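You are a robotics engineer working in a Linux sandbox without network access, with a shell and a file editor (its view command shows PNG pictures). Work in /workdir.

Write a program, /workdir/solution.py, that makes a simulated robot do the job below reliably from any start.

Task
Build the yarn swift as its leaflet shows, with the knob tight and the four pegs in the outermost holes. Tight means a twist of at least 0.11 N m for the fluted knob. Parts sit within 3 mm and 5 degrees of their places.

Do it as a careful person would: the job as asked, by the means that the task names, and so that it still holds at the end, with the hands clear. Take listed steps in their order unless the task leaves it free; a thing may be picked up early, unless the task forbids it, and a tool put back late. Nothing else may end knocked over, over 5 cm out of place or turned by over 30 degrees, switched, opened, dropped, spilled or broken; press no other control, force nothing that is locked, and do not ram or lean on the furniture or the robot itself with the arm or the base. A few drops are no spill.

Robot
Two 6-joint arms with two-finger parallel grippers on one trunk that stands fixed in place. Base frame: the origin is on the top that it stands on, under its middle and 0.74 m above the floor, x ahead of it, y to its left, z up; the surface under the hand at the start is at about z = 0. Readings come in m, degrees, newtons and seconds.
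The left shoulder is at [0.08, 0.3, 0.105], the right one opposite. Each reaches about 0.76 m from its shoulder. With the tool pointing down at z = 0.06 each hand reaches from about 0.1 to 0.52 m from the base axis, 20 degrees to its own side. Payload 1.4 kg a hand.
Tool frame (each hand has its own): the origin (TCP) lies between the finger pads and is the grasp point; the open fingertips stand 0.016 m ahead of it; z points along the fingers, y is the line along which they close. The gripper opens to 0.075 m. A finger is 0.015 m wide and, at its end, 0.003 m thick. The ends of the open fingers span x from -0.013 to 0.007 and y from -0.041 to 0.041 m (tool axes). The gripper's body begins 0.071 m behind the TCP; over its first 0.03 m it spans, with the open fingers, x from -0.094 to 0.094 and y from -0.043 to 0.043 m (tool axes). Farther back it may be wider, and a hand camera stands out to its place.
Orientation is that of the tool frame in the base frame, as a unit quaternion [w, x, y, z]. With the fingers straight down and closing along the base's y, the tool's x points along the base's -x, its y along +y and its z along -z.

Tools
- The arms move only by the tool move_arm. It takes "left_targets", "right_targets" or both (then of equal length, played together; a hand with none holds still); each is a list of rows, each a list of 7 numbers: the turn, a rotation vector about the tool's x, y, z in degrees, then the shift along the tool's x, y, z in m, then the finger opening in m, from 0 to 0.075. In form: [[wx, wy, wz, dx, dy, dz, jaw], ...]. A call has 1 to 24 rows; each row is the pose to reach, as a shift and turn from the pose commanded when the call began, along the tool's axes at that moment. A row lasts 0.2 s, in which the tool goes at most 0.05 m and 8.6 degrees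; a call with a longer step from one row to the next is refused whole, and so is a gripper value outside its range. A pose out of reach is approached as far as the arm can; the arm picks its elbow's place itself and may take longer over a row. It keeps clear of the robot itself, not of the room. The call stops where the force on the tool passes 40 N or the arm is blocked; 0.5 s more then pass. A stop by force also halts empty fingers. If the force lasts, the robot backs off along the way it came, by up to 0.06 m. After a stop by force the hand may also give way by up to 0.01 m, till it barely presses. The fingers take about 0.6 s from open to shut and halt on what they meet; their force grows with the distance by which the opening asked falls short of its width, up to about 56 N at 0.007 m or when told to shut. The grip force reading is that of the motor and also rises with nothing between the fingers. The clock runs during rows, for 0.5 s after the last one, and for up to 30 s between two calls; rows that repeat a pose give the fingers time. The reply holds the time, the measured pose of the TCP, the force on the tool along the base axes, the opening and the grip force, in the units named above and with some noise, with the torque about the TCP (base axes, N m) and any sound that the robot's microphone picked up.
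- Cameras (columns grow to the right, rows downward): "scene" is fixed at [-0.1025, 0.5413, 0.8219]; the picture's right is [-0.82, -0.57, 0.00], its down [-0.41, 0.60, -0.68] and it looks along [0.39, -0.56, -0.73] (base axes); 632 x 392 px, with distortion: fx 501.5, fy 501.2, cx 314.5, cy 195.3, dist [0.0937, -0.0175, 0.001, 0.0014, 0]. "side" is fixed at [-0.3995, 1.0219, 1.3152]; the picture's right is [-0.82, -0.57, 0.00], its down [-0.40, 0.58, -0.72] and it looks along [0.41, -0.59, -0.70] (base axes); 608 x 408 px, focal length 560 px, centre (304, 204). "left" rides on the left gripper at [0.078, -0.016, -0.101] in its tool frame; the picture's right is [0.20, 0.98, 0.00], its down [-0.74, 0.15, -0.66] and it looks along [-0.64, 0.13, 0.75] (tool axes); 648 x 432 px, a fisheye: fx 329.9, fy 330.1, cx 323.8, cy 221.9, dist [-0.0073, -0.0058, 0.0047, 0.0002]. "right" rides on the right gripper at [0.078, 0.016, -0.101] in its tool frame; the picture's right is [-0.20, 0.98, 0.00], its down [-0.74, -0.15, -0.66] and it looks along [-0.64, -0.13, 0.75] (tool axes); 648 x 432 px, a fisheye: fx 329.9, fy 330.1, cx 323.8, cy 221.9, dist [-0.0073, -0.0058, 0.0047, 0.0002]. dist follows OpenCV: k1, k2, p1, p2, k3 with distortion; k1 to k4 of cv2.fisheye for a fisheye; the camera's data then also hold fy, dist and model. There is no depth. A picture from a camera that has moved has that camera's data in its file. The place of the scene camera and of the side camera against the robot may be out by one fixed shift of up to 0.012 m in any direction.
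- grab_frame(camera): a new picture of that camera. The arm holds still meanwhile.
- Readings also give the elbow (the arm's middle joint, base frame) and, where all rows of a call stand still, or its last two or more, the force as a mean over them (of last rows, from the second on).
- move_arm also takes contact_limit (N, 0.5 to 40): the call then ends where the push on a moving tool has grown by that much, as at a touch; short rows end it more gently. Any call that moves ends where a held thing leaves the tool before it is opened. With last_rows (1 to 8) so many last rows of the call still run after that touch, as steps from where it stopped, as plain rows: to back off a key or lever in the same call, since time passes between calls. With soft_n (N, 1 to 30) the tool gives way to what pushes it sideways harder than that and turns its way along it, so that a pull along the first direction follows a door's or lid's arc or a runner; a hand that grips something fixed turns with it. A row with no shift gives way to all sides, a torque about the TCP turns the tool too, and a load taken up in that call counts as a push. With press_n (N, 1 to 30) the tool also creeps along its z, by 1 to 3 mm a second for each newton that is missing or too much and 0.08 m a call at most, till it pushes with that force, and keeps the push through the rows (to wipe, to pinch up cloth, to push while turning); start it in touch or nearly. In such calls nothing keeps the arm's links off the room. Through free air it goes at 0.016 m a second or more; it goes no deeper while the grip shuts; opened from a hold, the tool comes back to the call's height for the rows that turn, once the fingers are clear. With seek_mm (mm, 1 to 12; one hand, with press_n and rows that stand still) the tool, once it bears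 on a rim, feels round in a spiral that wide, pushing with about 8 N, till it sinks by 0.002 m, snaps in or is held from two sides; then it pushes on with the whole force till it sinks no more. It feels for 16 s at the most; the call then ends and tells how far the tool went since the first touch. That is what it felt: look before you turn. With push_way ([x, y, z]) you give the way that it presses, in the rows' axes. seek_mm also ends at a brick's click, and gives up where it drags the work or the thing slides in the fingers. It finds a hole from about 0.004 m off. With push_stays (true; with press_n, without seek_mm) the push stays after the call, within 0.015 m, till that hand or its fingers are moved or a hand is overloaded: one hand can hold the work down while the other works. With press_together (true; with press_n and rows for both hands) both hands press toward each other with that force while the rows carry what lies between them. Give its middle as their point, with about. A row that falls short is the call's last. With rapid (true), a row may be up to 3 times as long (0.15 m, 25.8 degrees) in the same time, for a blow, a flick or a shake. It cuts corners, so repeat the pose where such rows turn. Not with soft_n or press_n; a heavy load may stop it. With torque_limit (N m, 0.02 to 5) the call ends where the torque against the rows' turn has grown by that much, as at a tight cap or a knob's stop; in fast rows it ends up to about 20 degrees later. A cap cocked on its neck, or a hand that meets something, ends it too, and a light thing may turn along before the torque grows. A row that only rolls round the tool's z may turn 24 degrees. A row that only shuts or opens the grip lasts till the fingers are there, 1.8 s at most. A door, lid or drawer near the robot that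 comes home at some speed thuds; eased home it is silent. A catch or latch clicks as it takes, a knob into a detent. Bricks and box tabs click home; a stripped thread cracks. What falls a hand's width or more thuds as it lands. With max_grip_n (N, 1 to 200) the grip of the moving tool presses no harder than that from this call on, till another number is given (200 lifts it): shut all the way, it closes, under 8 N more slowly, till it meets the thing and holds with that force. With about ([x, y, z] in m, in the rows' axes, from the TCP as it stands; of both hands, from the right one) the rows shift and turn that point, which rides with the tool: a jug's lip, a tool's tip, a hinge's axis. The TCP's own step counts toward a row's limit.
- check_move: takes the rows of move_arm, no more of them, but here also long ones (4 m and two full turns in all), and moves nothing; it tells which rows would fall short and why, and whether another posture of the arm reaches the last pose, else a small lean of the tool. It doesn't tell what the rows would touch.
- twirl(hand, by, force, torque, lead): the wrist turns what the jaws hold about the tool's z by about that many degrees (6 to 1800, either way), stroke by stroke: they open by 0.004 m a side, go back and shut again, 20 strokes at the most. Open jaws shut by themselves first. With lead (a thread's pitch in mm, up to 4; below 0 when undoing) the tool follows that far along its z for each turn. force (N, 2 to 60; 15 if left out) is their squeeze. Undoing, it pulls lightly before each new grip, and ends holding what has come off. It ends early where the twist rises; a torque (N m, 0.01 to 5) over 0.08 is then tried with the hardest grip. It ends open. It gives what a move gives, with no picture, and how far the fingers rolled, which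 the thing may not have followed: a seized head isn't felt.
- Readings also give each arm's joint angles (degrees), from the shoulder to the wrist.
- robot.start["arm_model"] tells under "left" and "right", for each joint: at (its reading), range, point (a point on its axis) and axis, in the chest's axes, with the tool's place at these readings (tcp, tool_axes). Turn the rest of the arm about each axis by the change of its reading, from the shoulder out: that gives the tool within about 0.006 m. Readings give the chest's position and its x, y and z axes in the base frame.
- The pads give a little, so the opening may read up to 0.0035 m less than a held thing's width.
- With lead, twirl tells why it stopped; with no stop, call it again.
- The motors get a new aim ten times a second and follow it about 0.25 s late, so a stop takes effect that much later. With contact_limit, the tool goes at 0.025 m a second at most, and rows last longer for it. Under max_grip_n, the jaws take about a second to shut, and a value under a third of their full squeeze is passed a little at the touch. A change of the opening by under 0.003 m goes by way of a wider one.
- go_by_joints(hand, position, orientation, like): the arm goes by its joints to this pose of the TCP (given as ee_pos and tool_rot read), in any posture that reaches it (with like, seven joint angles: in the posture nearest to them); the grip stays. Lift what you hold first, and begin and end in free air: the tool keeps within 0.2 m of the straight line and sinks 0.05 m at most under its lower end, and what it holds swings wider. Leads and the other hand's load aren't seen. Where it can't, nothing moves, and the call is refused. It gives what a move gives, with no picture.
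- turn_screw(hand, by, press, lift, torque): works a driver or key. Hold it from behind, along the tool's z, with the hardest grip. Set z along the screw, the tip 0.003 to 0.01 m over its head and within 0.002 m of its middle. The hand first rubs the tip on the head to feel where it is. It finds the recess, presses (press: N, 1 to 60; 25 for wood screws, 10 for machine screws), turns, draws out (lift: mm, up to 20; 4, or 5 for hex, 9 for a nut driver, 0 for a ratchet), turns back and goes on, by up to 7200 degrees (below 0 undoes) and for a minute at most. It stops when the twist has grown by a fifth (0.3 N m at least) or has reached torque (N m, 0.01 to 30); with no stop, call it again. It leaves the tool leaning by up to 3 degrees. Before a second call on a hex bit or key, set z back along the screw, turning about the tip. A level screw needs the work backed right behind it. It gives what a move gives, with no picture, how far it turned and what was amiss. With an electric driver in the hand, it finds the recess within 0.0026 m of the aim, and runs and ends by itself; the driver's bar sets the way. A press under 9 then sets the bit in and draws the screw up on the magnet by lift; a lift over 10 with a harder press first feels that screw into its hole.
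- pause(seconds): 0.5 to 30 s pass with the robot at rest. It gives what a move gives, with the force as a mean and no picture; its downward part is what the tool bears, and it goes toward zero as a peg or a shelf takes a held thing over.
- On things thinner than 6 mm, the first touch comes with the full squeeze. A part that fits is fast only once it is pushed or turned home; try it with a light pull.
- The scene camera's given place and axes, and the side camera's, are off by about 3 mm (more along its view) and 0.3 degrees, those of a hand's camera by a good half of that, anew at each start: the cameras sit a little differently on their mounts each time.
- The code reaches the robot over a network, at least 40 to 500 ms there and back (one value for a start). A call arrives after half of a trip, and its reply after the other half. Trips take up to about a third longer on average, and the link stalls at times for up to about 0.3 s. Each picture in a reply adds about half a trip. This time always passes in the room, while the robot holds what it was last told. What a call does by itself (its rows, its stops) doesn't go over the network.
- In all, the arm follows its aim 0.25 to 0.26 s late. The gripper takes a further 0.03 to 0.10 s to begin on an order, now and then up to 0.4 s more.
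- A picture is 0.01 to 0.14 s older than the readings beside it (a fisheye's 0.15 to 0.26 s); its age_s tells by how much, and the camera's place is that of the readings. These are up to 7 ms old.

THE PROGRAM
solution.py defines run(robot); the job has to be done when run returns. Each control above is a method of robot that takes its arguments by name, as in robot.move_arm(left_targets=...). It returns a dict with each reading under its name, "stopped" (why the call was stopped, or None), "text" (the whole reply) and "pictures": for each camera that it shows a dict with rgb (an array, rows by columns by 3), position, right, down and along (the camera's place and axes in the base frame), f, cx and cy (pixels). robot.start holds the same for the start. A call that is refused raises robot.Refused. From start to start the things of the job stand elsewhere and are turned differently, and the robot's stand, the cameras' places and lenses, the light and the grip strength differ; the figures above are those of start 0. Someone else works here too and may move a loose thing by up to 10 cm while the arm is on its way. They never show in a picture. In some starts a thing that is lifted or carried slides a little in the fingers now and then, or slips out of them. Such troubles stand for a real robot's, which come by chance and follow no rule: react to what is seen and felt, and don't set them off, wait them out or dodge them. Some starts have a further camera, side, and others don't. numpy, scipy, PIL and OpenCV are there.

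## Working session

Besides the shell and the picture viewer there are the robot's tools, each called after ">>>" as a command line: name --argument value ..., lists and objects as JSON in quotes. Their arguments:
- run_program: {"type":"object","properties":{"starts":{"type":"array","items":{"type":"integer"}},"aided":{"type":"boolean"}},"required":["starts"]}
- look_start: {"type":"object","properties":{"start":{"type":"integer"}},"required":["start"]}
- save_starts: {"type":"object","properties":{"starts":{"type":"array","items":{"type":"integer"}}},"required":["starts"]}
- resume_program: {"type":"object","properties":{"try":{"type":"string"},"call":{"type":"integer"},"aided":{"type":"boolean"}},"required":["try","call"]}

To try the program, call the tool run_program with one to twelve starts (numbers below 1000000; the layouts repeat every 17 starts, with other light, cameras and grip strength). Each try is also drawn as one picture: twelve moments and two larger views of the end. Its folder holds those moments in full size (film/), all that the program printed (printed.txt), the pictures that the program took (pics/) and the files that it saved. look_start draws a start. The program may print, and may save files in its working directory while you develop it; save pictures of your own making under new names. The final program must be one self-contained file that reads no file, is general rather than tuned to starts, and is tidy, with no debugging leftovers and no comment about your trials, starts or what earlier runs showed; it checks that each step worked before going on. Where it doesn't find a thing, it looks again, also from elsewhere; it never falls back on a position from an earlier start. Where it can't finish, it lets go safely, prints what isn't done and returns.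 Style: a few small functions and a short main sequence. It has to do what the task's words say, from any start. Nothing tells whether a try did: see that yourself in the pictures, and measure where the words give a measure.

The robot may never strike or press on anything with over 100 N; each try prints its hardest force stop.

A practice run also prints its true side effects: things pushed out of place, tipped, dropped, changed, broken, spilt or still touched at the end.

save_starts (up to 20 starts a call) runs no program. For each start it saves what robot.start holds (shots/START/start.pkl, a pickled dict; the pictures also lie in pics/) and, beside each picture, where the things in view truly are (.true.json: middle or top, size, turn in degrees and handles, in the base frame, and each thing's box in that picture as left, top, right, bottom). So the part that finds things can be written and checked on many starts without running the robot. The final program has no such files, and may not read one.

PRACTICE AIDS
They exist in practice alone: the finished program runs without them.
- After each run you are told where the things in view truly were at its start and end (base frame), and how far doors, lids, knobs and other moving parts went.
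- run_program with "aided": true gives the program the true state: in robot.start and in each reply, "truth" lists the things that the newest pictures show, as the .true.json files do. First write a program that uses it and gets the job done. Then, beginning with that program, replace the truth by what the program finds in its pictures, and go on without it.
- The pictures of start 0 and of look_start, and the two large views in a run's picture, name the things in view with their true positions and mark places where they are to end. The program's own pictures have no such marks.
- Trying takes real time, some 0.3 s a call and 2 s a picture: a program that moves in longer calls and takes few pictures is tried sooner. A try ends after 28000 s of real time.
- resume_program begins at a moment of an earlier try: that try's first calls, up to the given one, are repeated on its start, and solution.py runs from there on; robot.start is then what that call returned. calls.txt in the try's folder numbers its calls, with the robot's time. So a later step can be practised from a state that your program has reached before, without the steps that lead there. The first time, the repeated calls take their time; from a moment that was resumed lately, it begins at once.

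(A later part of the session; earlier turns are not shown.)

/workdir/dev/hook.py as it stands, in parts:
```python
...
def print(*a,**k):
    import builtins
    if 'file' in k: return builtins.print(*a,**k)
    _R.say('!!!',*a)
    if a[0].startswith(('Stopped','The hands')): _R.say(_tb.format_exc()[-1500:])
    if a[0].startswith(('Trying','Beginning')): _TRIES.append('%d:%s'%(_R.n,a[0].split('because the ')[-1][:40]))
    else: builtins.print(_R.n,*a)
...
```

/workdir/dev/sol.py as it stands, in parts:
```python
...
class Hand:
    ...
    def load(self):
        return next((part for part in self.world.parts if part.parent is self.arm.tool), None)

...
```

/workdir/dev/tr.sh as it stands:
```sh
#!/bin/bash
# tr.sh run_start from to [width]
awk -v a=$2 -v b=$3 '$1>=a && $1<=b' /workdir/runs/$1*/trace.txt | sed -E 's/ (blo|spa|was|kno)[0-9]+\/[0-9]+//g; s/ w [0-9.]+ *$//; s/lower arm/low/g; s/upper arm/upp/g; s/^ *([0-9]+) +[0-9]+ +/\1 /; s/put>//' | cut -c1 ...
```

>>> run_program --starts '[68,70,75,77,79,82,83,78]' --aided true

```text
start 68: the program ran to its end; ended at 783 s after 438 calls; force stops 0; side effects: none; picture: runs/028_start68/film.png
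truly, at the start (base frame, m): swift foot middle [0.279, -0.151, 0.045], turned 93.0 degrees; thick spacer middle [0.135, -0.175, 0.011], turned -39.0 degrees; nylon washer middle [0.151, -0.067, 0.004], turned 127.0 degrees; lower swift arm middle [0.444, 0.27, 0.01], turned 180.0 degrees; upper swift arm middle [0.389, -0.4, 0.01], turned -168.0 degrees; swift peg middle [0.124, 0.064, 0.072], turned -92.0 degrees; swift peg middle [0.169, 0.063, 0.072], turned -92.0 degrees; swift peg middle [0.214, 0.062, 0.072], turned -92.0 degrees; swift peg middle [0.259, 0.06, 0.072], turned -92.0 degrees; fluted knob middle [0.437, -0.215, 0.013], turned -81.0 degrees; tulip bloom middle [0.35, 0.4, 0.02], turned -90.0 degrees; tulip bloom middle [0.4, 0.475, 0.02], turned -90.0 degrees; tulip bloom middle [0.25, 0.4, 0.02], turned -90.0 degrees; tulip bloom middle [0.3, 0.475, 0.02], turned -90.0 degrees; tulip bloom middle [0.2, 0.475, 0.02], turned -90.0 degrees; leaflet middle [0.601, -0.067, 0.133], turned -90.0 degrees
truly, at the end (base frame, m): swift foot middle [0.279, -0.151, 0.045], turned 93.0 degrees; thick spacer middle [0.279, -0.151, 0.037], turned -29.0 degrees; nylon washer middle [0.279, -0.151, 0.072], turned 118.0 degrees; lower swift arm middle [0.279, -0.15, 0.058], turned 79.0 degrees; upper swift arm middle [0.279, -0.15, 0.058], turned 169.0 degrees; swift peg middle [0.317, 0.046, 0.116], turned -114.0 degrees; swift peg middle [0.24, -0.347, 0.116], turned -161.0 degrees; swift peg middle [0.476, -0.187, 0.116], turned -115.0 degrees; swift peg middle [0.082, -0.114, 0.116], turned -56.0 degrees; fluted knob middle [0.279, -0.151, 0.09], turned -47.0 degrees; tulip bloom middle [0.2, 0.475, 0.02], turned -90.0 degrees; tulip bloom middle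 [0.25, 0.4, 0.02], turned -90.0 degrees; tulip bloom middle [0.3, 0.475, 0.02], turned -90.0 degrees; tulip bloom middle [0.35, 0.4, 0.02], turned -90.0 degrees; tulip bloom middle [0.4, 0.475, 0.02], turned -90.0 degrees; soil pad middle [0.195, 0.7, 0.026], turned -90.0 degrees
437 The yarn swift is built.
438 retries 0 calls 438 sim 783 real 1520

start 70: the program ran to its end; ended at 996 s after 447 calls; force stops 0; side effects: none; picture: runs/028_start70/film.png
truly, at the start (base frame, m): swift foot middle [0.408, -0.046, 0.045], turned -117.0 degrees; thick spacer middle [0.399, -0.2, 0.011], turned -107.0 degrees; nylon washer middle [0.325, -0.215, 0.004], turned 68.0 degrees; lower swift arm middle [0.364, 0.295, 0.01], turned -3.0 degrees; upper swift arm middle [0.375, -0.319, 0.01], turned 173.0 degrees; swift peg middle [0.247, 0.167, 0.072], turned -104.0 degrees; swift peg middle [0.291, 0.156, 0.072], turned -104.0 degrees; swift peg middle [0.334, 0.145, 0.072], turned -104.0 degrees; swift peg middle [0.378, 0.134, 0.072], turned -104.0 degrees; fluted knob middle [0.26, 0.022, 0.013], turned 84.0 degrees; tulip bloom middle [0.4, 0.45, 0.02], turned -90.0 degrees; peg block middle [0.313, 0.151, 0.012], turned -104.0 degrees; tulip bloom middle [0.3, 0.45, 0.02], turned -90.0 degrees; tulip bloom middle [0.35, 0.525, 0.02], turned -90.0 degrees; tulip bloom middle [0.45, 0.525, 0.02], turned -90.0 degrees; tulip bloom middle [0.25, 0.525, 0.02], turned -90.0 degrees
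truly, at the end (base frame, m): swift foot middle [0.316, -0.094, 0.045], turned -113.0 degrees; thick spacer middle [0.316, -0.094, 0.037], turned -104.0 degrees; nylon washer middle [0.316, -0.095, 0.072], turned 67.0 degrees; lower swift arm middle [0.316, -0.095, 0.058], turned -28.0 degrees; upper swift arm middle [0.316, -0.095, 0.058], turned -119.0 degrees; swift peg middle [0.493, -0.188, 0.116], turned -117.0 degrees; swift peg middle [0.22, -0.27, 0.116], turned -134.0 degrees; swift peg middle [0.412, 0.08, 0.116], turned -104.0 degrees; swift peg middle [0.14, -0.001, 0.116], turned -102.0 degrees; fluted knob middle [0.316, -0.094, 0.09], turned 166.0 degrees; tulip bloom middle [0.25, 0.525, 0.02], turned -90.0 degrees; tulip bloom middle [0.3, 0.45, 0.02], turned -90.0 degrees; tulip bloom middle [0.35, 0.525, 0.02], turned -90.0 degrees; tulip bloom middle [0.4, 0.45, 0.02], turned -90.0 degrees; tulip bloom middle [0.45, 0.525, 0.02], turned -90.0 degrees; soil pad middle [0.245, 0.75, 0.026], turned -90.0 degrees
446 The yarn swift is built.
447 retries 0 calls 447 sim 995 real 1793

start 75: the program ran to its end; ended at 1218 s after 590 calls; force stops 0; side effects: none; picture: runs/028_start75/film.png
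truly, at the start (base frame, m): swift foot middle [0.265, -0.014, 0.045], turned -67.0 degrees; thick spacer middle [0.278, -0.169, 0.011], turned -12.0 degrees; nylon washer middle [0.362, -0.205, 0.004], turned 21.0 degrees; lower swift arm middle [0.408, 0.359, 0.01], turned 4.0 degrees; upper swift arm middle [0.459, -0.185, 0.01], turned -88.0 degrees; swift peg middle [0.255, 0.175, 0.072], turned -93.0 degrees; swift peg middle [0.3, 0.172, 0.072], turned -93.0 degrees; swift peg middle [0.345, 0.17, 0.072], turned -93.0 degrees; swift peg middle [0.39, 0.167, 0.072], turned -93.0 degrees; fluted knob middle [0.346, -0.355, 0.013], turned -147.0 degrees; peg block middle [0.323, 0.171, 0.012], turned -93.0 degrees; tulip bloom middle [0.4, 0.45, 0.02], turned -90.0 degrees; tulip bloom middle [0.3, 0.45, 0.02], turned -90.0 degrees; tulip bloom middle [0.35, 0.525, 0.02], turned -90.0 degrees; tulip bloom middle [0.45, 0.525, 0.02], turned -90.0 degrees; tulip bloom middle [0.25, 0.525, 0.02], turned -90.0 degrees
truly, at the end (base frame, m): swift foot middle [0.268, -0.012, 0.045], turned -70.0 degrees; thick spacer middle [0.268, -0.013, 0.037], turned -18.0 degrees; nylon washer middle [0.268, -0.013, 0.072], turned 14.0 degrees; lower swift arm middle [0.268, -0.012, 0.058], turned 42.0 degrees; upper swift arm middle [0.268, -0.012, 0.058], turned -48.0 degrees; swift peg middle [0.416, 0.123, 0.116], turned -93.0 degrees; swift peg middle [0.134, 0.136, 0.116], turned -128.0 degrees; swift peg middle [0.121, -0.147, 0.116], turned 177.0 degrees; swift peg middle [0.402, -0.161, 0.116], turned 86.0 degrees; fluted knob middle [0.268, -0.012, 0.09], turned -141.0 degrees; tulip bloom middle [0.3, 0.45, 0.02], turned -90.0 degrees; tulip bloom middle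 [0.35, 0.525, 0.02], turned -90.0 degrees; tulip bloom middle [0.4, 0.45, 0.02], turned -90.0 degrees; tulip bloom middle [0.45, 0.525, 0.02], turned -90.0 degrees; soil pad middle [0.245, 0.75, 0.026], turned -90.0 degrees; peg block middle [0.321, 0.171, 0.012], turned -93.0 degrees
589 The yarn swift is built.
590 retries 11 314:left arm was stopped (left hand out of r 316:left arm was stopped (left hand out of r 317:left arm was stopped (left hand out of r calls 590 sim 1218 real 2211

start 77: the program ran to its end; ended at 756 s after 428 calls; force stops 0; side effects: none; picture: runs/028_start77/film.png
truly, at the start (base frame, m): swift foot middle [0.384, 0.199, 0.045], turned -97.0 degrees; thick spacer middle [0.165, 0.17, 0.011], turned -151.0 degrees; nylon washer middle [0.316, 0.022, 0.004], turned 84.0 degrees; lower swift arm middle [0.45, 0.531, 0.01], turned 12.0 degrees; upper swift arm middle [0.256, -0.139, 0.01], turned -18.0 degrees; swift peg middle [0.332, 0.372, 0.072], turned -99.0 degrees; swift peg middle [0.376, 0.365, 0.072], turned -99.0 degrees; swift peg middle [0.421, 0.358, 0.072], turned -99.0 degrees; swift peg middle [0.465, 0.351, 0.072], turned -99.0 degrees; fluted knob middle [0.222, 0.267, 0.013], turned -161.0 degrees; tulip bloom middle [0.3, 0.65, 0.02], turned -90.0 degrees; tulip bloom middle [0.25, 0.725, 0.02], turned -90.0 degrees; tulip bloom middle [0.35, 0.725, 0.02], turned -90.0 degrees; tulip bloom middle [0.4, 0.65, 0.02], turned -90.0 degrees; tulip bloom middle [0.45, 0.725, 0.02], turned -90.0 degrees; peg block middle [0.399, 0.361, 0.012], turned -99.0 degrees
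truly, at the end (base frame, m): swift foot middle [0.346, 0.217, 0.045], turned -94.0 degrees; thick spacer middle [0.347, 0.217, 0.037], turned -149.0 degrees; nylon washer middle [0.346, 0.217, 0.072], turned 84.0 degrees; lower swift arm middle [0.346, 0.217, 0.058], turned -60.0 degrees; upper swift arm middle [0.346, 0.217, 0.058], turned 31.0 degrees; swift peg middle [0.245, 0.389, 0.116], turned -105.0 degrees; swift peg middle [0.175, 0.113, 0.116], turned -134.0 degrees; swift peg middle [0.448, 0.045, 0.116], turned -134.0 degrees; swift peg middle [0.518, 0.321, 0.116], turned -104.0 degrees; fluted knob middle [0.346, 0.217, 0.09], turned 169.0 degrees; tulip bloom middle [0.3, 0.65, 0.02], turned -90.0 degrees; peg block middle [0.397, 0.362, 0.012], turned -99.0 degrees; tulip bloom middle [0.25, 0.725, 0.02], turned -90.0 degrees; tulip bloom middle [0.4, 0.65, 0.02], turned -90.0 degrees; tulip bloom middle [0.35, 0.725, 0.02], turned -90.0 degrees; tulip bloom middle [0.45, 0.725, 0.02], turned -90.0 degrees
427 The yarn swift is built.
428 retries 0 calls 428 sim 756 real 1549

start 79: the program ran to its end; ended at 117 s after 35 calls; force stops 0; side effects: none; picture: runs/028_start79/film.png
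truly, at the start (base frame, m): swift foot middle [0.227, 0.0, 0.045], turned 176.0 degrees; thick spacer middle [0.194, -0.211, 0.011], turned 31.0 degrees; nylon washer middle [0.206, -0.134, 0.004], turned 72.0 degrees; lower swift arm middle [0.417, 0.286, 0.01], turned 4.0 degrees; upper swift arm middle [0.414, -0.219, 0.01], turned -96.0 degrees; swift peg middle [0.319, 0.139, 0.072], turned -82.0 degrees; swift peg middle [0.363, 0.145, 0.072], turned -82.0 degrees; swift peg middle [0.408, 0.152, 0.072], turned -82.0 degrees; swift peg middle [0.452, 0.159, 0.072], turned -82.0 degrees; fluted knob middle [0.504, -0.158, 0.013], turned -52.0 degrees; tulip bloom middle [0.4, 0.45, 0.02], turned -90.0 degrees; peg block middle [0.386, 0.149, 0.012], turned -82.0 degrees; tulip bloom middle [0.3, 0.45, 0.02], turned -90.0 degrees; tulip bloom middle [0.35, 0.525, 0.02], turned -90.0 degrees; tulip bloom middle [0.45, 0.525, 0.02], turned -90.0 degrees; tulip bloom middle [0.25, 0.525, 0.02], turned -90.0 degrees
truly, at the end (base frame, m): swift foot middle [0.227, 0.0, 0.045], turned 176.0 degrees; thick spacer middle [0.146, -0.266, 0.011], turned 26.0 degrees; nylon washer middle [0.206, -0.134, 0.004], turned 72.0 degrees; lower swift arm middle [0.417, 0.286, 0.01], turned 4.0 degrees; upper swift arm middle [0.414, -0.219, 0.01], turned -96.0 degrees; swift peg middle [0.319, 0.139, 0.072], turned -82.0 degrees; swift peg middle [0.363, 0.145, 0.072], turned -82.0 degrees; swift peg middle [0.408, 0.152, 0.072], turned -82.0 degrees; swift peg middle [0.452, 0.159, 0.072], turned -82.0 degrees; fluted knob middle [0.504, -0.158, 0.013], turned -52.0 degrees; tulip bloom middle [0.25, 0.525, 0.02], turned -90.0 degrees; tulip bloom middle [0.3, 0.45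, 0.02], turned -90.0 degrees; tulip bloom middle [0.35, 0.525, 0.02], turned -90.0 degrees; tulip bloom middle [0.4, 0.45, 0.02], turned -90.0 degrees; tulip bloom middle [0.45, 0.525, 0.02], turned -90.0 degrees; soil pad middle [0.245, 0.75, 0.026], turned -90.0 degrees
34 Stopped, because no hand can bring the spacer to its place. Not done: the spacer, the lower arm, the upper arm, the washer, the knob, the pegs.
35 retries 3 33:spacer had to be looked for. 34:Beginning the step anew, because no hand 34:Beginning the step anew, because no hand calls 35 sim 117 real 240

start 82: the program ran to its end; ended at 757 s after 392 calls; force stops 0; side effects: none; picture: runs/028_start82/film.png
truly, at the start (base frame, m): swift foot middle [0.327, -0.169, 0.045], turned -79.0 degrees; thick spacer middle [0.175, -0.193, 0.011], turned 64.0 degrees; nylon washer middle [0.446, -0.333, 0.004], turned -169.0 degrees; lower swift arm middle [0.357, 0.14, 0.01], turned -1.0 degrees; upper swift arm middle [0.435, -0.492, 0.01], turned -168.0 degrees; swift peg middle [0.119, 0.002, 0.072], turned -100.0 degrees; swift peg middle [0.163, -0.006, 0.072], turned -100.0 degrees; swift peg middle [0.207, -0.014, 0.072], turned -100.0 degrees; swift peg middle [0.251, -0.022, 0.072], turned -100.0 degrees; fluted knob middle [0.332, -0.328, 0.013], turned 163.0 degrees; tulip bloom middle [0.35, 0.3, 0.02], turned -90.0 degrees; tulip bloom middle [0.4, 0.375, 0.02], turned -90.0 degrees; tulip bloom middle [0.3, 0.375, 0.02], turned -90.0 degrees; tulip bloom middle [0.25, 0.3, 0.02], turned -90.0 degrees; tulip bloom middle [0.2, 0.375, 0.02], turned -90.0 degrees; leaflet middle [0.603, -0.17, 0.133], turned -90.0 degrees
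truly, at the end (base frame, m): swift foot middle [0.326, -0.168, 0.045], turned -80.0 degrees; thick spacer middle [0.326, -0.167, 0.037], turned 92.0 degrees; nylon washer middle [0.327, -0.168, 0.072], turned 174.0 degrees; lower swift arm middle [0.326, -0.168, 0.058], turned -37.0 degrees; upper swift arm middle [0.327, -0.168, 0.058], turned -126.0 degrees; swift peg middle [0.486, -0.288, 0.116], turned 157.0 degrees; swift peg middle [0.167, -0.047, 0.116], turned -112.0 degrees; swift peg middle [0.207, -0.328, 0.116], turned -111.0 degrees; swift peg middle [0.445, -0.007, 0.116], turned -111.0 degrees; fluted knob middle [0.326, -0.168, 0.09], turned 162.0 degrees; tulip bloom middle [0.2, 0.375, 0.02], turned -90.0 degrees; soil pad middle [0.195, 0.6, 0.026], turned -90.0 degrees; tulip bloom middle [0.3, 0.375, 0.02], turned -90.0 degrees; tulip bloom middle [0.25, 0.3, 0.02], turned -90.0 degrees; clay planter middle [0.32, 0.6, 0.023], turned -90.0 degrees; tulip bloom middle [0.35, 0.3, 0.02], turned -90.0 degrees
391 The yarn swift is built.
392 retries 0 calls 392 sim 757 real 1482

start 83: the program ran to its end; ended at 784 s after 424 calls; force stops 0; side effects: none; picture: runs/028_start83/film.png
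truly, at the start (base frame, m): swift foot middle [0.185, 0.145, 0.045], turned 7.0 degrees; thick spacer middle [0.126, -0.016, 0.011], turned -162.0 degrees; nylon washer middle [0.283, -0.002, 0.004], turned 9.0 degrees; lower swift arm middle [0.314, 0.492, 0.01], turned -5.0 degrees; upper swift arm middle [0.483, -0.152, 0.01], turned -177.0 degrees; swift peg middle [0.356, 0.253, 0.072], turned -65.0 degrees; swift peg middle [0.397, 0.273, 0.072], turned -65.0 degrees; swift peg middle [0.437, 0.292, 0.072], turned -65.0 degrees; swift peg middle [0.478, 0.311, 0.072], turned -65.0 degrees; fluted knob middle [0.405, 0.091, 0.013], turned -126.0 degrees; tulip bloom middle [0.3, 0.65, 0.02], turned -90.0 degrees; tulip bloom middle [0.25, 0.725, 0.02], turned -90.0 degrees; tulip bloom middle [0.4, 0.65, 0.02], turned -90.0 degrees; tulip bloom middle [0.35, 0.725, 0.02], turned -90.0 degrees; peg block middle [0.417, 0.282, 0.012], turned -65.0 degrees; tulip bloom middle [0.45, 0.725, 0.02], turned -90.0 degrees
truly, at the end (base frame, m): swift foot middle [0.185, 0.145, 0.045], turned 5.0 degrees; thick spacer middle [0.186, 0.145, 0.037], turned -164.0 degrees; nylon washer middle [0.185, 0.145, 0.072], turned 40.0 degrees; lower swift arm middle [0.185, 0.146, 0.058], turned 1.0 degrees; upper swift arm middle [0.185, 0.146, 0.058], turned -89.0 degrees; swift peg middle [0.181, 0.346, 0.116], turned -73.0 degrees; swift peg middle [0.385, 0.149, 0.116], turned -58.0 degrees; swift peg middle [-0.015, 0.142, 0.116], turned 166.0 degrees; swift peg middle [0.189, -0.054, 0.116], turned -103.0 degrees; fluted knob middle [0.185, 0.145, 0.09], turned -122.0 degrees; tulip bloom middle [0.3, 0.65, 0.02], turned -90.0 degrees; tulip bloom middle [0.25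, 0.725, 0.02], turned -90.0 degrees; peg block middle [0.417, 0.282, 0.012], turned -65.0 degrees; tulip bloom middle [0.4, 0.65, 0.02], turned -90.0 degrees; tulip bloom middle [0.35, 0.725, 0.02], turned -90.0 degrees; tulip bloom middle [0.45, 0.725, 0.02], turned -90.0 degrees
423 The yarn swift is built.
424 retries 0 calls 424 sim 784 real 1477

start 78: the program ran to its end; ended at 988 s after 529 calls; force stops 0; side effects: none; picture: runs/028_start78/film.png
truly, at the start (base frame, m): swift foot middle [0.405, 0.001, 0.045], turned -12.0 degrees; thick spacer middle [0.324, -0.194, 0.011], turned -100.0 degrees; nylon washer middle [0.24, 0.002, 0.004], turned -131.0 degrees; lower swift arm middle [0.366, 0.294, 0.01], turned -8.0 degrees; upper swift arm middle [0.414, -0.366, 0.01], turned 0.0 degrees; swift peg middle [0.306, 0.154, 0.072], turned -90.0 degrees; swift peg middle [0.351, 0.153, 0.072], turned -90.0 degrees; swift peg middle [0.396, 0.153, 0.072], turned -90.0 degrees; swift peg middle [0.441, 0.153, 0.072], turned -90.0 degrees; fluted knob middle [0.403, -0.2, 0.013], turned 136.0 degrees; peg block middle [0.374, 0.153, 0.012], turned -90.0 degrees; tulip bloom middle [0.4, 0.45, 0.02], turned -90.0 degrees; tulip bloom middle [0.3, 0.45, 0.02], turned -90.0 degrees; tulip bloom middle [0.35, 0.525, 0.02], turned -90.0 degrees; tulip bloom middle [0.45, 0.525, 0.02], turned -90.0 degrees; tulip bloom middle [0.25, 0.525, 0.02], turned -90.0 degrees
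truly, at the end (base frame, m): swift foot middle [0.36, 0.004, 0.045], turned 0.0 degrees; thick spacer middle [0.36, 0.004, 0.037], turned -55.0 degrees; nylon washer middle [0.359, 0.004, 0.072], turned -129.0 degrees; lower swift arm middle [0.359, 0.004, 0.058], turned -42.0 degrees; upper swift arm middle [0.359, 0.004, 0.058], turned 48.0 degrees; swift peg middle [0.509, -0.129, 0.116], turned -131.0 degrees; swift peg middle [0.492, 0.154, 0.116], turned -87.0 degrees; swift peg middle [0.21, 0.136, 0.116], turned -87.0 degrees; swift peg middle [0.227, -0.146, 0.116], turned -117.0 degrees; fluted knob middle [0.36, 0.004, 0.09], turned 142.0 degrees; tulip bloom middle [0.25, 0.525, 0.02], turned -90.0 degrees; tulip bloom middle [0.3, 0.45, 0.02], turned -90.0 degrees; tulip bloom middle [0.35, 0.525, 0.02], turned -90.0 degrees; tulip bloom middle [0.4, 0.45, 0.02], turned -90.0 degrees; soil pad middle [0.245, 0.75, 0.026], turned -90.0 degrees; tulip bloom middle [0.45, 0.525, 0.02], turned -90.0 degrees
528 The yarn swift is built.
529 retries 1 31:spacer is not where it was. calls 529 sim 988 real 1928
```

```bash
cd /workdir/dev; ./tr.sh 028_start79 26 40 220 | grep -v '^ *File\|^  *[a-z~^]' ; grep -E '!!!|===' ../runs/028_start75/trace.txt | cut -c1-250
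```

```text
26 r survey 7 tcp [230.6 -300.3 209.3] lag [0.3 -0.2 -0.0 0.1 -0.3 0.4] miss [0.6 -0.3 -0.7]
28 r survey 9 tcp [231.0 -300.7 210.6] lag [0.0 -0.2 0.3 0.0 0.2 0.0] miss [1.0 -0.7 0.6]
28 FIND foot True 12 [0.98] [228.4 -1.2 -0.0]
28 FIND low True 12 [0.94] [417.3 286.3 -0.0]
28 FIND upp True 12 [0.95] [414.5 -220.9 -0.1]
28 FIND block True 12 [0.98] [385.6 148.7 0.1]
28 FIND spacer True 12 [0.78 0.48 0.39 0.27 0.25 0.46 0.24 0.23 0.27] [193.5 -212.4 0.0]
28 FIND washer True 12 [0.82 0.36 0.40 0.38 0.38 0.26 0.41 0.47 0.15] [206.2 -134.9 0.0]
28 FIND knob True 12 [0.96] [503.1 -159.8 -0.0]
28 === PICK spacer right [193.4 -212.6 -0.0] posture [33.26 0.16 0.02 71.40 9.99 0.01]
29 l pick>travel>park 11 tcp [142.7 447.6 200.6] lag [-0.6 0.1 0.2 -0.2 -0.0 -0.5] miss [-2.3 0.4 0.6]
30 r pick>travel 17 tcp [193.5 -213.5 69.4] lag [0.3 0.4 0.1 -0.3 0.1 -0.1] miss [0.2 -1.0 1.4]
31 LOOK pick foo84/40 upp92/57 spacer err [47.8 53.2 -0.0] tilt 0.0/0
31 FIND spacer False 1 [0.53 0.13 0.20 0.17 0.40 0.24 0.28 0.30 0.06] [193.8 -212.8 -0.0]
32 r search>travel 13 tcp [193.3 -212.3 128.6] lag [-0.4 -0.3 -0.4 0.2 0.1 -0.0] miss [-0.8 0.6 -2.2]
33 LOOK pick>search foo90/40 low100/45 upp100/65 peg100/24 spacer err [47.8 53.3 -0.0] tilt 0.0/0
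33 FIND spacer True 2 [0.68 0.26 0.11 0.16 0.17 0.41 0.26 0.21 0.05] [146.2 -268.3 0.0]
33 !!! Trying again, because the spacer had to be looked for.
34 r recover>set_jaw 3 tcp [193.9 -212.3 128.7] lag [-0.4 -0.3 -0.3 0.2 0.1 -0.0] miss [-0.7 0.6 -2.1]
34 !!! Beginning the step anew, because no hand can bring the spacer to its place.
34 !!! Beginning the step anew, because no hand can bring the spacer to its place.
34 !!! Stopped, because no hand can bring the spacer to its place. Not done: the spacer, the low, the upp, the washer, the knob, the pegs.
34 Traceback (most recent call last):
35 r park 17 tcp [143.6 -444.7 200.2] lag [-0.1 0.4 0.0 -0.5 -0.1 0.3] miss [-1.1 2.3 0.4]
35 !!! retries 3 33:spacer had to be looked for. 34:Beginning the step anew, because no hand 34:Beginning the step anew, because no hand calls 35 sim 117 real 240
 28    50 === PICK spacer right [274.9 -169.6 -0.0] posture [31.25 0.25 0.02 13.64 9.98 0.00]
 41    94 === PUT spacer right [261.8 -12.2 26.5] posture [54.94 0.35 0.04 -10.07 10.73 -0.14]
 62   132 === PICK lower arm left [405.2 360.4 -0.1] posture [9.45 0.38 0.02 -5.17 10.12 0.03]
 72   182 === PUT lower arm left [262.5 -13.4 48.9] posture [-52.17 0.37 0.07 96.67 10.00 0.02]
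 94   234 === PICK upper arm right [456.4 -185.2 -0.2] posture [20.37 0.42 0.02 71.02 9.90 -0.40]
108   266 === PUT upper arm right [261.4 -13.1 48.6] posture [60.13 0.36 0.06 73.56 9.97 0.40]
133   315 === PICK washer right [359.1 -205.6 -0.4] posture [17.52 0.31 0.02 28.35 30.00 -0.03]
143   337 === PUT washer right [262.5 -13.7 68.9] posture [54.72 0.35 0.09 -10.35 30.85 -0.31]
160   368 === PICK knob right [343.4 -355.0 -0.0] posture [-10.98 0.29 0.02 25.36 10.00 0.02]
173   392 === PUT knob right [262.4 -13.9 85.8] posture [54.83 0.35 0.11 -26.65 10.42 -0.08]
300   729 === PICK peg left [388.1 166.8 9.1] posture [-21.99 0.35 0.12 3.90 25.16 -0.36]
310   748 === PUT peg left [114.9 -143.8 54.8] posture [-82.92 0.45 0.17 4.82 25.03 -1.12]
314   759 !!! Trying again, because the left arm was stopped (left hand out of reach, approached as far as the arm can).
315   760 === PUT peg left [114.1 -144.5 54.4] posture [-83.06 0.45 0.17 -10.01 24.99 -0.98]
316   761 !!! Trying again, because the left arm was stopped (left hand out of reach, approached as far as the arm can).
316   761 === PUT peg left [114.1 -144.5 54.4] posture [-83.05 0.45 0.17 5.01 24.98 -1.04]
317   762 !!! Trying again, because the left arm was stopped (left hand out of reach, approached as far as the arm can).
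318   764 === PUT peg left [185.9 77.7 53.5] posture [-60.45 0.26 0.17 -47.81 24.99 -0.91]
337   795 === PICK peg left [188.8 79.6 53.4] posture [-59.78 0.26 0.17 -34.73 24.90 0.17]
348   814 === PUT peg left [113.8 -143.3 54.2] posture [-83.05 0.45 0.17 -9.24 24.85 -1.11]
366   845 !!! Trying again, because the left arm was stopped (left hand out of reach, approached as far as the arm can).
367   846 === PUT peg left [113.6 -145.1 54.4] posture [-83.11 0.45 0.17 5.74 24.77 -0.98]
370   850 !!! Trying again, because the left arm was stopped (left hand out of reach, approached as far as the arm can).
371   851 === PUT peg left [113.1 -145.1 54.4] posture [-83.17 0.45 0.17 5.60 24.78 -0.92]
374   855 !!! Trying again, because the left arm was stopped (left hand out of reach, approached as far as the arm can).
375   857 === PUT peg left [173.5 -92.0 54.2] posture [-73.82 0.41 0.17 -18.92 24.84 -0.82]
399   892 === PICK peg left [176.3 -92.4 54.2] posture [-73.43 0.41 0.17 25.40 24.90 -0.19]
408   907 === PUT peg left [117.4 -146.0 54.5] posture [-82.65 0.45 0.17 3.58 24.87 0.96]
409   911 !!! Trying again, because the left arm was stopped (left hand out of reach, approached as far as the arm can).
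410   913 === PUT peg left [117.9 -146.0 54.4] posture [-82.61 0.45 0.17 -11.50 24.82 1.04]
423   933 !!! Trying again, because the left arm was stopped (left hand out of reach, approached as far as the arm can).
424   935 === PUT peg left [116.8 -148.1 54.4] posture [-82.78 0.45 0.17 -11.01 24.83 1.09]
427   938 !!! Trying again, because the left arm was stopped (left hand out of reach, approached as far as the arm can).
428   940 !!! Beginning the step anew, because the peg could not be put in its place.
428   940 === PUT peg left [145.6 -120.9 54.3] posture [-78.51 0.43 0.17 -15.05 24.83 1.05]
453   976 === PICK peg right [146.8 -121.6 54.4] posture [63.95 0.20 0.17 -21.37 24.84 0.15]
466  1006 === PUT peg right [397.5 -161.9 54.1] posture [22.34 0.37 0.17 19.35 24.92 -0.42]
483  1034 === PICK peg left [342.8 169.9 9.1] posture [-24.58 0.31 0.12 6.86 25.02 -0.37]
494  1057 === PUT peg left [117.3 -146.6 54.3] posture [-82.66 0.45 0.17 4.88 25.74 -0.40]
498  1067 !!! Trying again, because the left arm was stopped (left hand out of reach, approached as far as the arm can).
499  1068 === PUT peg left [116.3 -146.9 54.4] posture [-82.84 0.45 0.17 -10.05 25.31 -0.28]
524  1104 === PICK peg left [297.9 172.7 9.2] posture [-28.06 0.27 0.12 -4.82 20.14 -0.21]
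534  1123 === PUT peg left [127.9 133.8 53.7] posture [-67.61 0.18 0.17 5.07 19.85 0.74]
553  1153 === PICK peg left [252.2 174.4 9.2] posture [-33.06 0.23 0.12 0.08 20.13 -0.23]
564  1173 === PUT peg left [412.2 123.3 53.3] posture [-26.61 0.39 0.17 -5.14 20.17 -0.67]
589  1213 !!! The yarn swift is built.
590  1218 !!! retries 11 314:left arm was stopped (left hand out of r 316:left arm was stopped (left hand out of r 317:left arm was stopped (left hand out of r calls 590 sim 1218 real 2211
```

View /workdir/runs/028_start79/film.png

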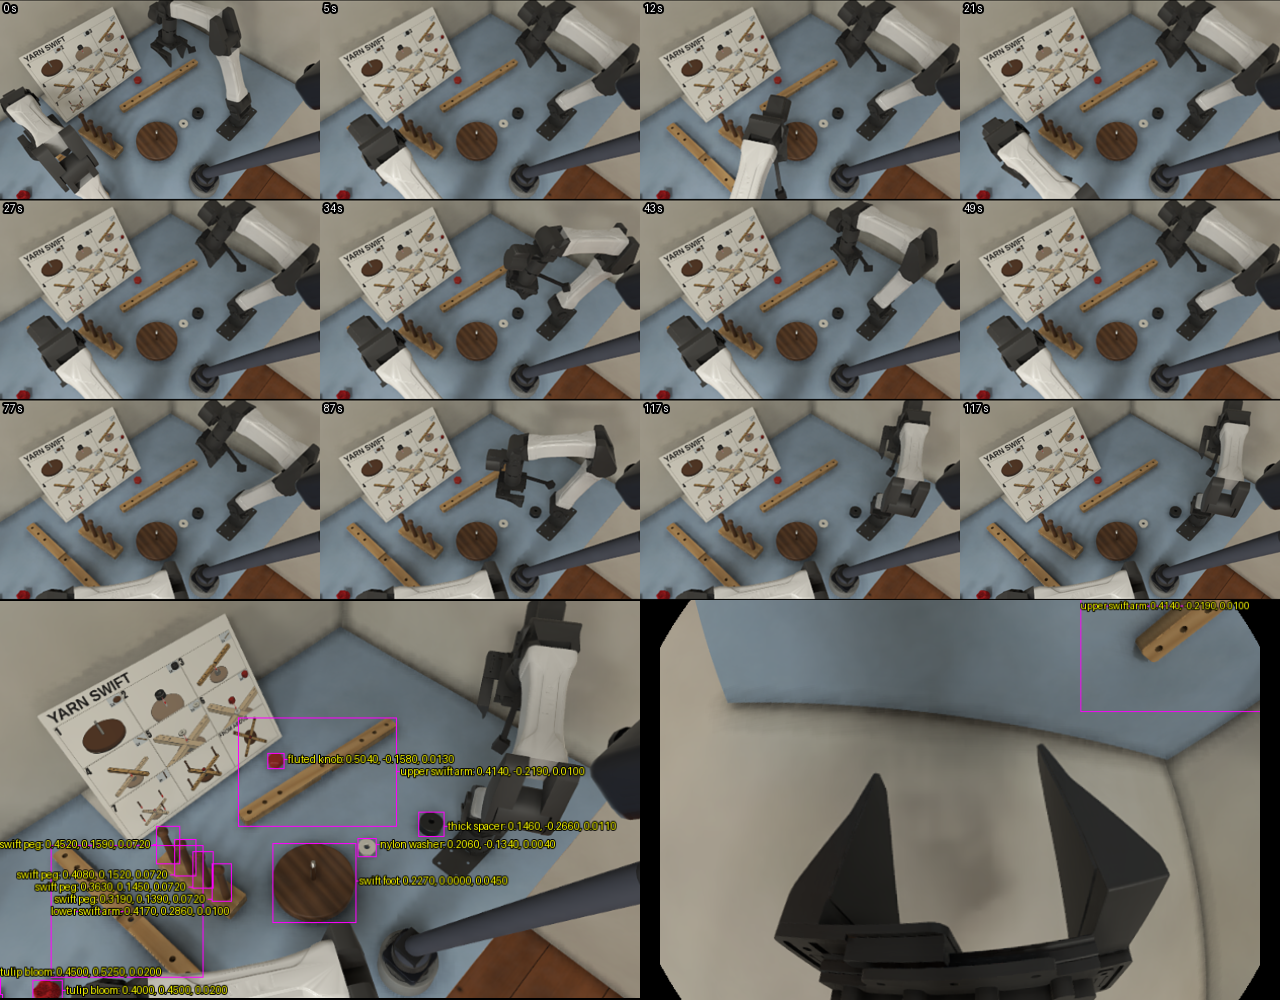

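```bash
cd /workdir/dev; ./tr.sh 028_start75 310 319 200; ./tr.sh 028_start75 348 376 170 | grep -v LOOK; python - <<'E'
import pickle,numpy as np
st,log=pickle.load(open('/workdir/runs/028_start75/log.pkl','rb'))
for i,(k,kw,r) in enumerate(log):
    if k=='move_arm' and any('reach' in x for x in r):
        key=[x for x in r if 'reach' in x][0]
        print(i+1,len(kw['left_targets']),key,'::',r[key],r['left_ee_pos'],r['left_joint angles'],r['left_elbow'],r['right_joint angles'])
print(log[313][2]['text'][:1500])
E
```

```text
310 LOOK pick foo100/13 low99/85 upp98/64 peg95/41 peg*100/48  inhand [47.9 1.8 104.5] peg err [-2.0 1.1 -0.0] tilt 0.7/1
310 === PUT peg left [114.9 -143.8 54.8] posture [-82.92 0.45 0.17 4.82 25.03 -1.12]
311 l travel 15 tcp [316.4 -32.0 203.3] lag [0.1 -0.1 -0.3 0.5 0.1 -0.1] miss [-0.7 0.8 -0.1]
312 l travel 14 tcp [116.5 -138.0 203.6] lag [-0.0 0.9 -1.4 0.5 -0.0 -0.3] miss [1.0 4.6 1.9]
313 LOOK plug_in>align foo100/24 low100/83 upp100/65 peg*98/59  inhand [48.3 1.8 104.3] off [3.6 6.0 33.7] peg err [-3.0 0.9 2.8] tilt 0.5/1 low err [-3.6 0.2 0.8] tilt 0.3/0 yaw 0.2
314 l plug_in>align>settle 4 tcp [116.4 -136.6 197.8] lag [-0.2 0.3 1.0 -1.7 -0.0 -0.8] miss [2.8 7.6 7.3] w 19.2 left hand out of reach, approached as far as the arm can left hand out of reach, appro
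314 !!! Trying again, because the left arm was stopped (left hand out of reach, approached as far as the arm can).
315 l recover>rise 4 tcp [116.6 -134.5 212.0] lag [0.0 1.8 -3.5 2.5 0.2 -0.1] miss [0.3 2.2 0.5] w 19.2 left hand out of reach, approached as far as the arm can left hand out of reach, approached as f
315 === PUT peg left [114.1 -144.5 54.4] posture [-83.06 0.45 0.17 -10.01 24.99 -0.98]
316 l travel 6 tcp [116.6 -134.5 212.2] lag [0.8 2.4 -1.8 0.2 -6.8 13.9] miss [2.4 10.2 11.5] w 19.2 left hand out of reach, approached as far as the arm can left hand out of reach, approached as far 
316 !!! Trying again, because the left arm was stopped (left hand out of reach, approached as far as the arm can).
316 === PUT peg left [114.1 -144.5 54.4] posture [-83.05 0.45 0.17 5.01 24.98 -1.04]
317 l travel 3 tcp [116.1 -137.7 206.1] lag [-0.2 1.0 -0.9 -0.2 0.2 -0.5] miss [2.2 6.6 4.8] w 19.2 left hand out of reach, approached as far as the arm can left hand out of reach, approached as far a
317 !!! Trying again, because the left arm was stopped (left hand out of reach, approached as far as the arm can).
318 l recover>rise 3 tcp [116.1 -136.9 213.7] lag [0.1 -0.6 1.1 -0.5 -0.2 0.4] miss [0.1 0.8 2.4]
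318 === PUT peg left [185.9 77.7 53.5] posture [-60.45 0.26 0.17 -47.81 24.99 -0.91]
319 l travel 14 tcp [182.2 78.2 197.1] lag [1.1 0.3 -1.0 1.2 -0.6 1.3] miss [-3.9 0.0 -3.2]
348 === PUT peg left [113.8 -143.3 54.2] posture [-83.05 0.45 0.17 -9.24 24.85 -1.11]
349 l travel 14 tcp [116.0 -142.9 201.6] lag [-0.1 -0.6 1.0 -0.3 0.3 0.1] miss [1.2 -0.3 1.3]
351 l plug_in>align>settle 3 tcp [114.4 -146.0 187.3] lag [-0.1 -1.2 1.2 -0.5 0.3 0.2] miss [1.2 -1.2 -2.9]
352 l plug_in>align>settle 4 tcp [114.8 -145.2 187.4] lag [-0.2 -0.6 0.2 0.1 0.4 0.2] miss [1.7 -0.4 -2.6]
353 l plug_in>align>settle 4 tcp [113.9 -144.1 188.7] lag [-0.0 -0.4 -0.3 0.3 -0.0 0.1] miss [0.7 0.7 -1.1]
354 l plug_in>align>settle 4 tcp [114.3 -144.0 189.4] lag [-0.1 -0.2 -0.5 0.5 -0.1 0.1] miss [1.1 0.8 -0.4]
355 l plug_in>align>settle 4 tcp [114.3 -145.2 189.9] lag [-0.1 0.0 -0.9 0.9 -0.1 0.0] miss [1.0 -0.3 0.3]
356 l plug_in>align>settle 4 tcp [113.7 -144.7 191.0] lag [-0.1 -0.4 0.0 0.2 -0.0 0.1] miss [0.4 0.2 1.2]
357 l plug_in>align>settle 4 tcp [113.2 -144.9 187.1] lag [-0.0 -0.2 -0.9 0.8 -0.1 0.1] miss [-0.2 -0.1 -2.8]
359 l plug_in>align>settle 3 tcp [113.5 -144.7 187.2] lag [-0.1 -0.4 -0.4 0.5 0.1 0.1] miss [-0.1 -0.3 -2.6]
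360 l plug_in>align>settle 4 tcp [113.5 -144.6 187.6] lag [-0.1 -0.5 -0.3 0.4 0.1 0.1] miss [-0.1 -0.2 -2.2]
361 l plug_in>align>settle 4 tcp [113.7 -144.0 189.8] lag [-0.1 -0.4 -0.1 0.2 -0.1 0.1] miss [0.1 0.4 -0.0]
362 l plug_in>align>settle 4 tcp [113.3 -144.1 189.7] lag [0.0 -0.4 -0.1 0.1 -0.1 0.2] miss [-0.4 0.3 -0.1]
363 l plug_in>align>settle 4 tcp [112.9 -144.2 189.1] lag [0.0 -0.4 -0.3 0.2 -0.0 0.3] miss [-0.8 0.2 -0.7]
364 l plug_in>align>settle 4 tcp [113.4 -144.6 187.8] lag [-0.0 -0.6 -0.3 0.2 0.0 0.2] miss [-0.2 -0.2 -2.1]
365 l plug_in>align>settle 4 tcp [113.6 -144.4 191.0] lag [-0.0 -0.7 0.5 -0.3 0.0 0.2] miss [-0.0 0.0 1.2]
366 l plug_in 4 tcp [114.1 -145.1 184.1] lag [-0.1 -2.1 4.6 -3.1 0.1 0.1] miss [0.6 -0.6 9.3] w 19.4 left hand out of reach, approached as far as the arm can left hand ou
366 !!! Trying again, because the left arm was stopped (left hand out of reach, approached as far as the arm can).
367 l recover>rise 5 tcp [112.9 -142.3 203.3] lag [0.2 5.6 -12.8 8.1 -0.3 0.3] miss [-1.3 2.8 -6.6] w 19.4 left hand out of reach, approached as far as the arm can left h
367 === PUT peg left [113.6 -145.1 54.4] posture [-83.11 0.45 0.17 5.74 24.77 -0.98]
368 l travel 6 tcp [115.4 -143.0 203.7] lag [-0.3 0.4 -1.1 0.7 0.5 -0.7] miss [1.8 1.5 3.0]
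370 l plug_in>align>settle 4 tcp [115.5 -143.0 202.6] lag [-0.4 -1.8 5.1 -3.5 0.5 -0.6] miss [2.6 1.6 12.9] w 19.4 left hand out of reach, approached as far as the arm ca
370 !!! Trying again, because the left arm was stopped (left hand out of reach, approached as far as the arm can).
371 l recover>rise 3 tcp [115.4 -142.2 204.5] lag [0.0 1.5 -5.1 3.2 -0.0 0.2] miss [-0.2 0.7 -6.1] w 19.4 left hand out of reach, approached as far as the arm can left ha
371 === PUT peg left [113.1 -145.1 54.4] posture [-83.17 0.45 0.17 5.60 24.78 -0.92]
372 l travel 3 tcp [115.4 -142.2 204.5] lag [-0.4 0.2 -0.4 0.1 0.5 -0.6] miss [2.3 2.4 3.9]
374 l plug_in>align>settle 4 tcp [115.7 -142.2 197.1] lag [-0.4 -0.6 1.7 -1.3 0.4 -0.9] miss [2.5 2.2 7.4] w 19.4 left hand out of reach, approached as far as the arm can
374 !!! Trying again, because the left arm was stopped (left hand out of reach, approached as far as the arm can).
375 l recover>rise 4 tcp [114.8 -139.7 213.5] lag [0.1 1.9 -3.7 2.3 0.1 0.0] miss [-0.9 2.6 3.2] w 19.4 left hand out of reach, approached as far as the arm can left hand
375 === PUT peg left [173.5 -92.0 54.2] posture [-73.82 0.41 0.17 -18.92 24.84 -0.82]
376 l travel 6 tcp [175.0 -93.5 201.3] lag [-0.1 -1.0 0.7 -0.1 -0.0 0.2] miss [1.5 -1.9 0.7]
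314 4 left hand out of reach, approached as far as the arm can :: row 2 (row 2: the arm would meet the other arm; short by 0.009 m and 0.0 degrees) [0.099, -0.1622, 0.2137] [86.0, 30.2, 0.0, 47.7, 71.7, 93.5, 4.7] [0.071, 0.147, 0.3331] [-57.0, -37.0, 0.0, 113.6, 73.3, 91.1, 0.0]
315 4 left hand out of reach, approached as far as the arm can :: row 2 (row 2: the arm would meet the other arm; short by 0.006 m and 0.0 degrees) [0.0994, -0.1599, 0.2281] [85.9, 30.7, 0.0, 43.6, 74.5, 93.5, 4.7] [0.0708, 0.1459, 0.332] [-57.0, -37.0, 0.0, 113.6, 73.3, 91.1, 0.0]
316 6 left hand out of reach, approached as far as the arm can :: row 1 (row 1: the arm would meet the other arm; short by 0.001 m and 4.0 degrees) [0.0994, -0.1599, 0.2283] [85.9, 30.7, 0.0, 43.6, 74.5, 93.5, 4.7] [0.0708, 0.1459, 0.332] [-57.1, -37.0, 0.0, 113.6, 73.3, 91.1, 0.0]
317 3 left hand out of reach, approached as far as the arm can :: row 1 (row 1: the arm would meet the other arm; short by 0.005 m and 0.0 degrees) [0.0988, -0.1632, 0.2219] [86.0, 31.6, 0.0, 43.6, 74.2, 93.5, 5.0] [0.0709, 0.1419, 0.3301] [-57.0, -37.0, 0.0, 113.6, 73.3, 91.1, 0.0]
366 4 left hand out of reach, approached as far as the arm can :: row 2 (row 2: the arm would meet the other arm; short by 0.009 m and 0.0 degrees) [0.0976, -0.1712, 0.1997] [85.2, 31.6, 0.0, 48.8, 69.5, 87.1, -8.7] [0.0729, 0.1419, 0.33] [-57.1, -37.0, 0.0, 113.5, 73.3, 91.1, 0.0]
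367 5 left hand out of reach, approached as far as the arm can :: row 2 (row 2: the arm would meet the other arm; short by 0.006 m and 0.0 degrees) [0.0965, -0.1682, 0.2194] [85.3, 31.6, 0.0, 44.4, 72.6, 87.2, -8.7] [0.0729, 0.1419, 0.33] [-57.1, -37.0, 0.0, 113.5, 73.3, 91.1, 0.0]
370 4 left hand out of reach, approached as far as the arm can :: row 2 (row 2: the arm would meet the other arm; short by 0.01 m and 0.0 degrees) [0.0988, -0.1686, 0.2186] [86.0, 32.9, 0.0, 42.2, 74.1, 93.3, 5.0] [0.0711, 0.137, 0.3269] [-57.1, -37.0, 0.0, 113.5, 73.3, 91.1, 0.0]
371 3 left hand out of reach, approached as far as the arm can :: row 1 (row 1: the arm would meet the other arm; short by 0.01 m and 0.0 degrees) [0.0987, -0.1678, 0.2205] [85.9, 33.0, 0.0, 41.5, 74.7, 93.3, 5.0] [0.0719, 0.137, 0.326] [-57.1, -37.0, 0.0, 113.5, 73.3, 91.1, 0.0]
374 4 left hand out of reach, approached as far as the arm can :: row 2 (row 2: the arm would meet the other arm; short by 0.005 m and 0.0 degrees) [0.099, -0.1678, 0.2131] [86.0, 31.9, 0.0, 45.2, 72.3, 93.3, 4.5] [0.071, 0.141, 0.3288] [-57.1, -37.0, 0.0, 113.5, 73.3, 91.1, 0.0]
375 4 left hand out of reach, approached as far as the arm can :: row 2 (row 2: the arm would meet the other arm; short by 0.004 m and 0.0 degrees) [0.0982, -0.1651, 0.2298] [86.1, 32.7, 0.0, 40.0, 75.8, 93.3, 4.5] [0.0711, 0.138, 0.327] [-57.1, -37.0, 0.0, 113.5, 73.3, 91.1, 0.0]
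409 10 left hand out of reach, approached as far as the arm can :: row 8 (row 8: the arm would meet the other arm; short by 0.006 m and 2.0 degrees) [0.1058, -0.1678, 0.2174] [85.9, 33.9, 0.0, 40.8, 75.3, 95.8, 6.4] [0.0719, 0.1331, 0.3239] [-57.1, -37.0, 0.0, 113.5, 73.3, 91.0, 0.0]
423 4 left hand out of reach, approached as far as the arm can :: row 4 (row 4: the arm would meet the other arm; short by 0.003 m and 0.0 degrees) [0.1001, -0.1739, 0.2075] [85.5, 33.0, 0.0, 44.9, 71.6, 88.5, -9.4] [0.073, 0.137, 0.3262] [-57.1, -37.0, 0.0, 113.5, 73.3, 91.0, 0.0]
424 4 left hand out of reach, approached as far as the arm can :: row 2 (row 2: the arm would meet the other arm; short by 0.013 m and 0.0 degrees) [0.1007, -0.1734, 0.2157] [85.6, 33.8, 0.0, 41.5, 73.7, 89.0, -9.5] [0.073, 0.1339, 0.3241] [-57.1, -37.0, 0.0, 113.5, 73.3, 91.0, 0.0]
427 3 left hand out of reach, approached as far as the arm can :: row 1 (row 1: the arm would meet the other arm; short by 0.008 m and 0.0 degrees) [0.1009, -0.174, 0.2104] [85.6, 33.7, 0.0, 43.0, 72.8, 89.0, -9.5] [0.0728, 0.134, 0.325] [-57.1, -37.0, 0.0, 113.5, 73.3, 91.0, 0.0]
428 4 left hand out of reach, approached as far as the arm can :: row 1 (row 1: the arm would meet the other arm; short by 0.006 m and 0.0 degrees) [0.1006, -0.1734, 0.2128] [85.6, 33.8, 0.0, 42.2, 73.4, 89.1, -9.5] [0.0731, 0.1341, 0.324] [-57.1, -37.0, 0.0, 113.5, 73.3, 91.0, 0.0]
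498 3 left hand out of reach, approached as far as the arm can :: row 1 (row 1: the arm would meet the other arm; short by 0.009 m and 0.0 degrees) [0.0999, -0.1706, 0.2159] [86.0, 33.1, 0.0, 42.6, 73.5, 93.8, 5.3] [0.071, 0.1361, 0.326] [-55.9, -36.9, 0.0, 113.7, 72.9, 91.4, 0.9]
523 5 left hand out of reach, approached as far as the arm can :: row 1 (row 1: the arm would meet the other arm; short by 0.005 m and 0.0 degrees) [0.0998, -0.1757, 0.1946] [85.2, 29.7, 0.0, 53.8, 64.7, 87.8, -8.9] [0.073, 0.1499, 0.3341] [-55.9, -36.9, 0.0, 113.7, 72.9, 91.4, 0.9]
time_s: 758.9
left_ee_pos: [0.099, -0.1622, 0.2137]
left_tool_rot: [0.206, 0.622, 0.737, -0.165]
left_wrist_force: [0.6, -4.7, 2.3]
left_wrist_torque: [0.04, 0.01, 0.0]
left_gripper_width: 0.0192
left_grip_force: 54.1
left_joint angles: [86.0, 30.2, 0.0, 47.7, 71.7, 93.5, 4.7]
left_elbow: [0.071, 0.147, 0.3331]
left hand out of reach, approached as far as the arm can: row 2 (row 2: the arm would meet the other arm; short by 0.009 m and 0.0 degrees)
right_ee_pos: [0.1487, -0.4426, 0.2016]
right_tool_rot: [0.224, 0.464, 0.847, -0.133]
right_wrist_force: [1.3, 0.1, -0.3]
right_wrist_torque: [-0.01, 0.03, -0.02]
right_gripper_width: 0.0619
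right_grip_force: 0.0
right_joint angles: [-57.0, -37.0, 0.0, 113.6, 73.3, 91.1, 0.0]
right_elbow: [-0.016, -0.183, 0.316]
left joints allow a turn about the tool's z of: [0.0, -70.0]
chest position: [-0.0, 0.0002, 0.1052]
chest axes: [[1.0, 0.0, 0.0], [0.0, 1.0, 0.0], [0.0, 0.0, 1.0]]
```

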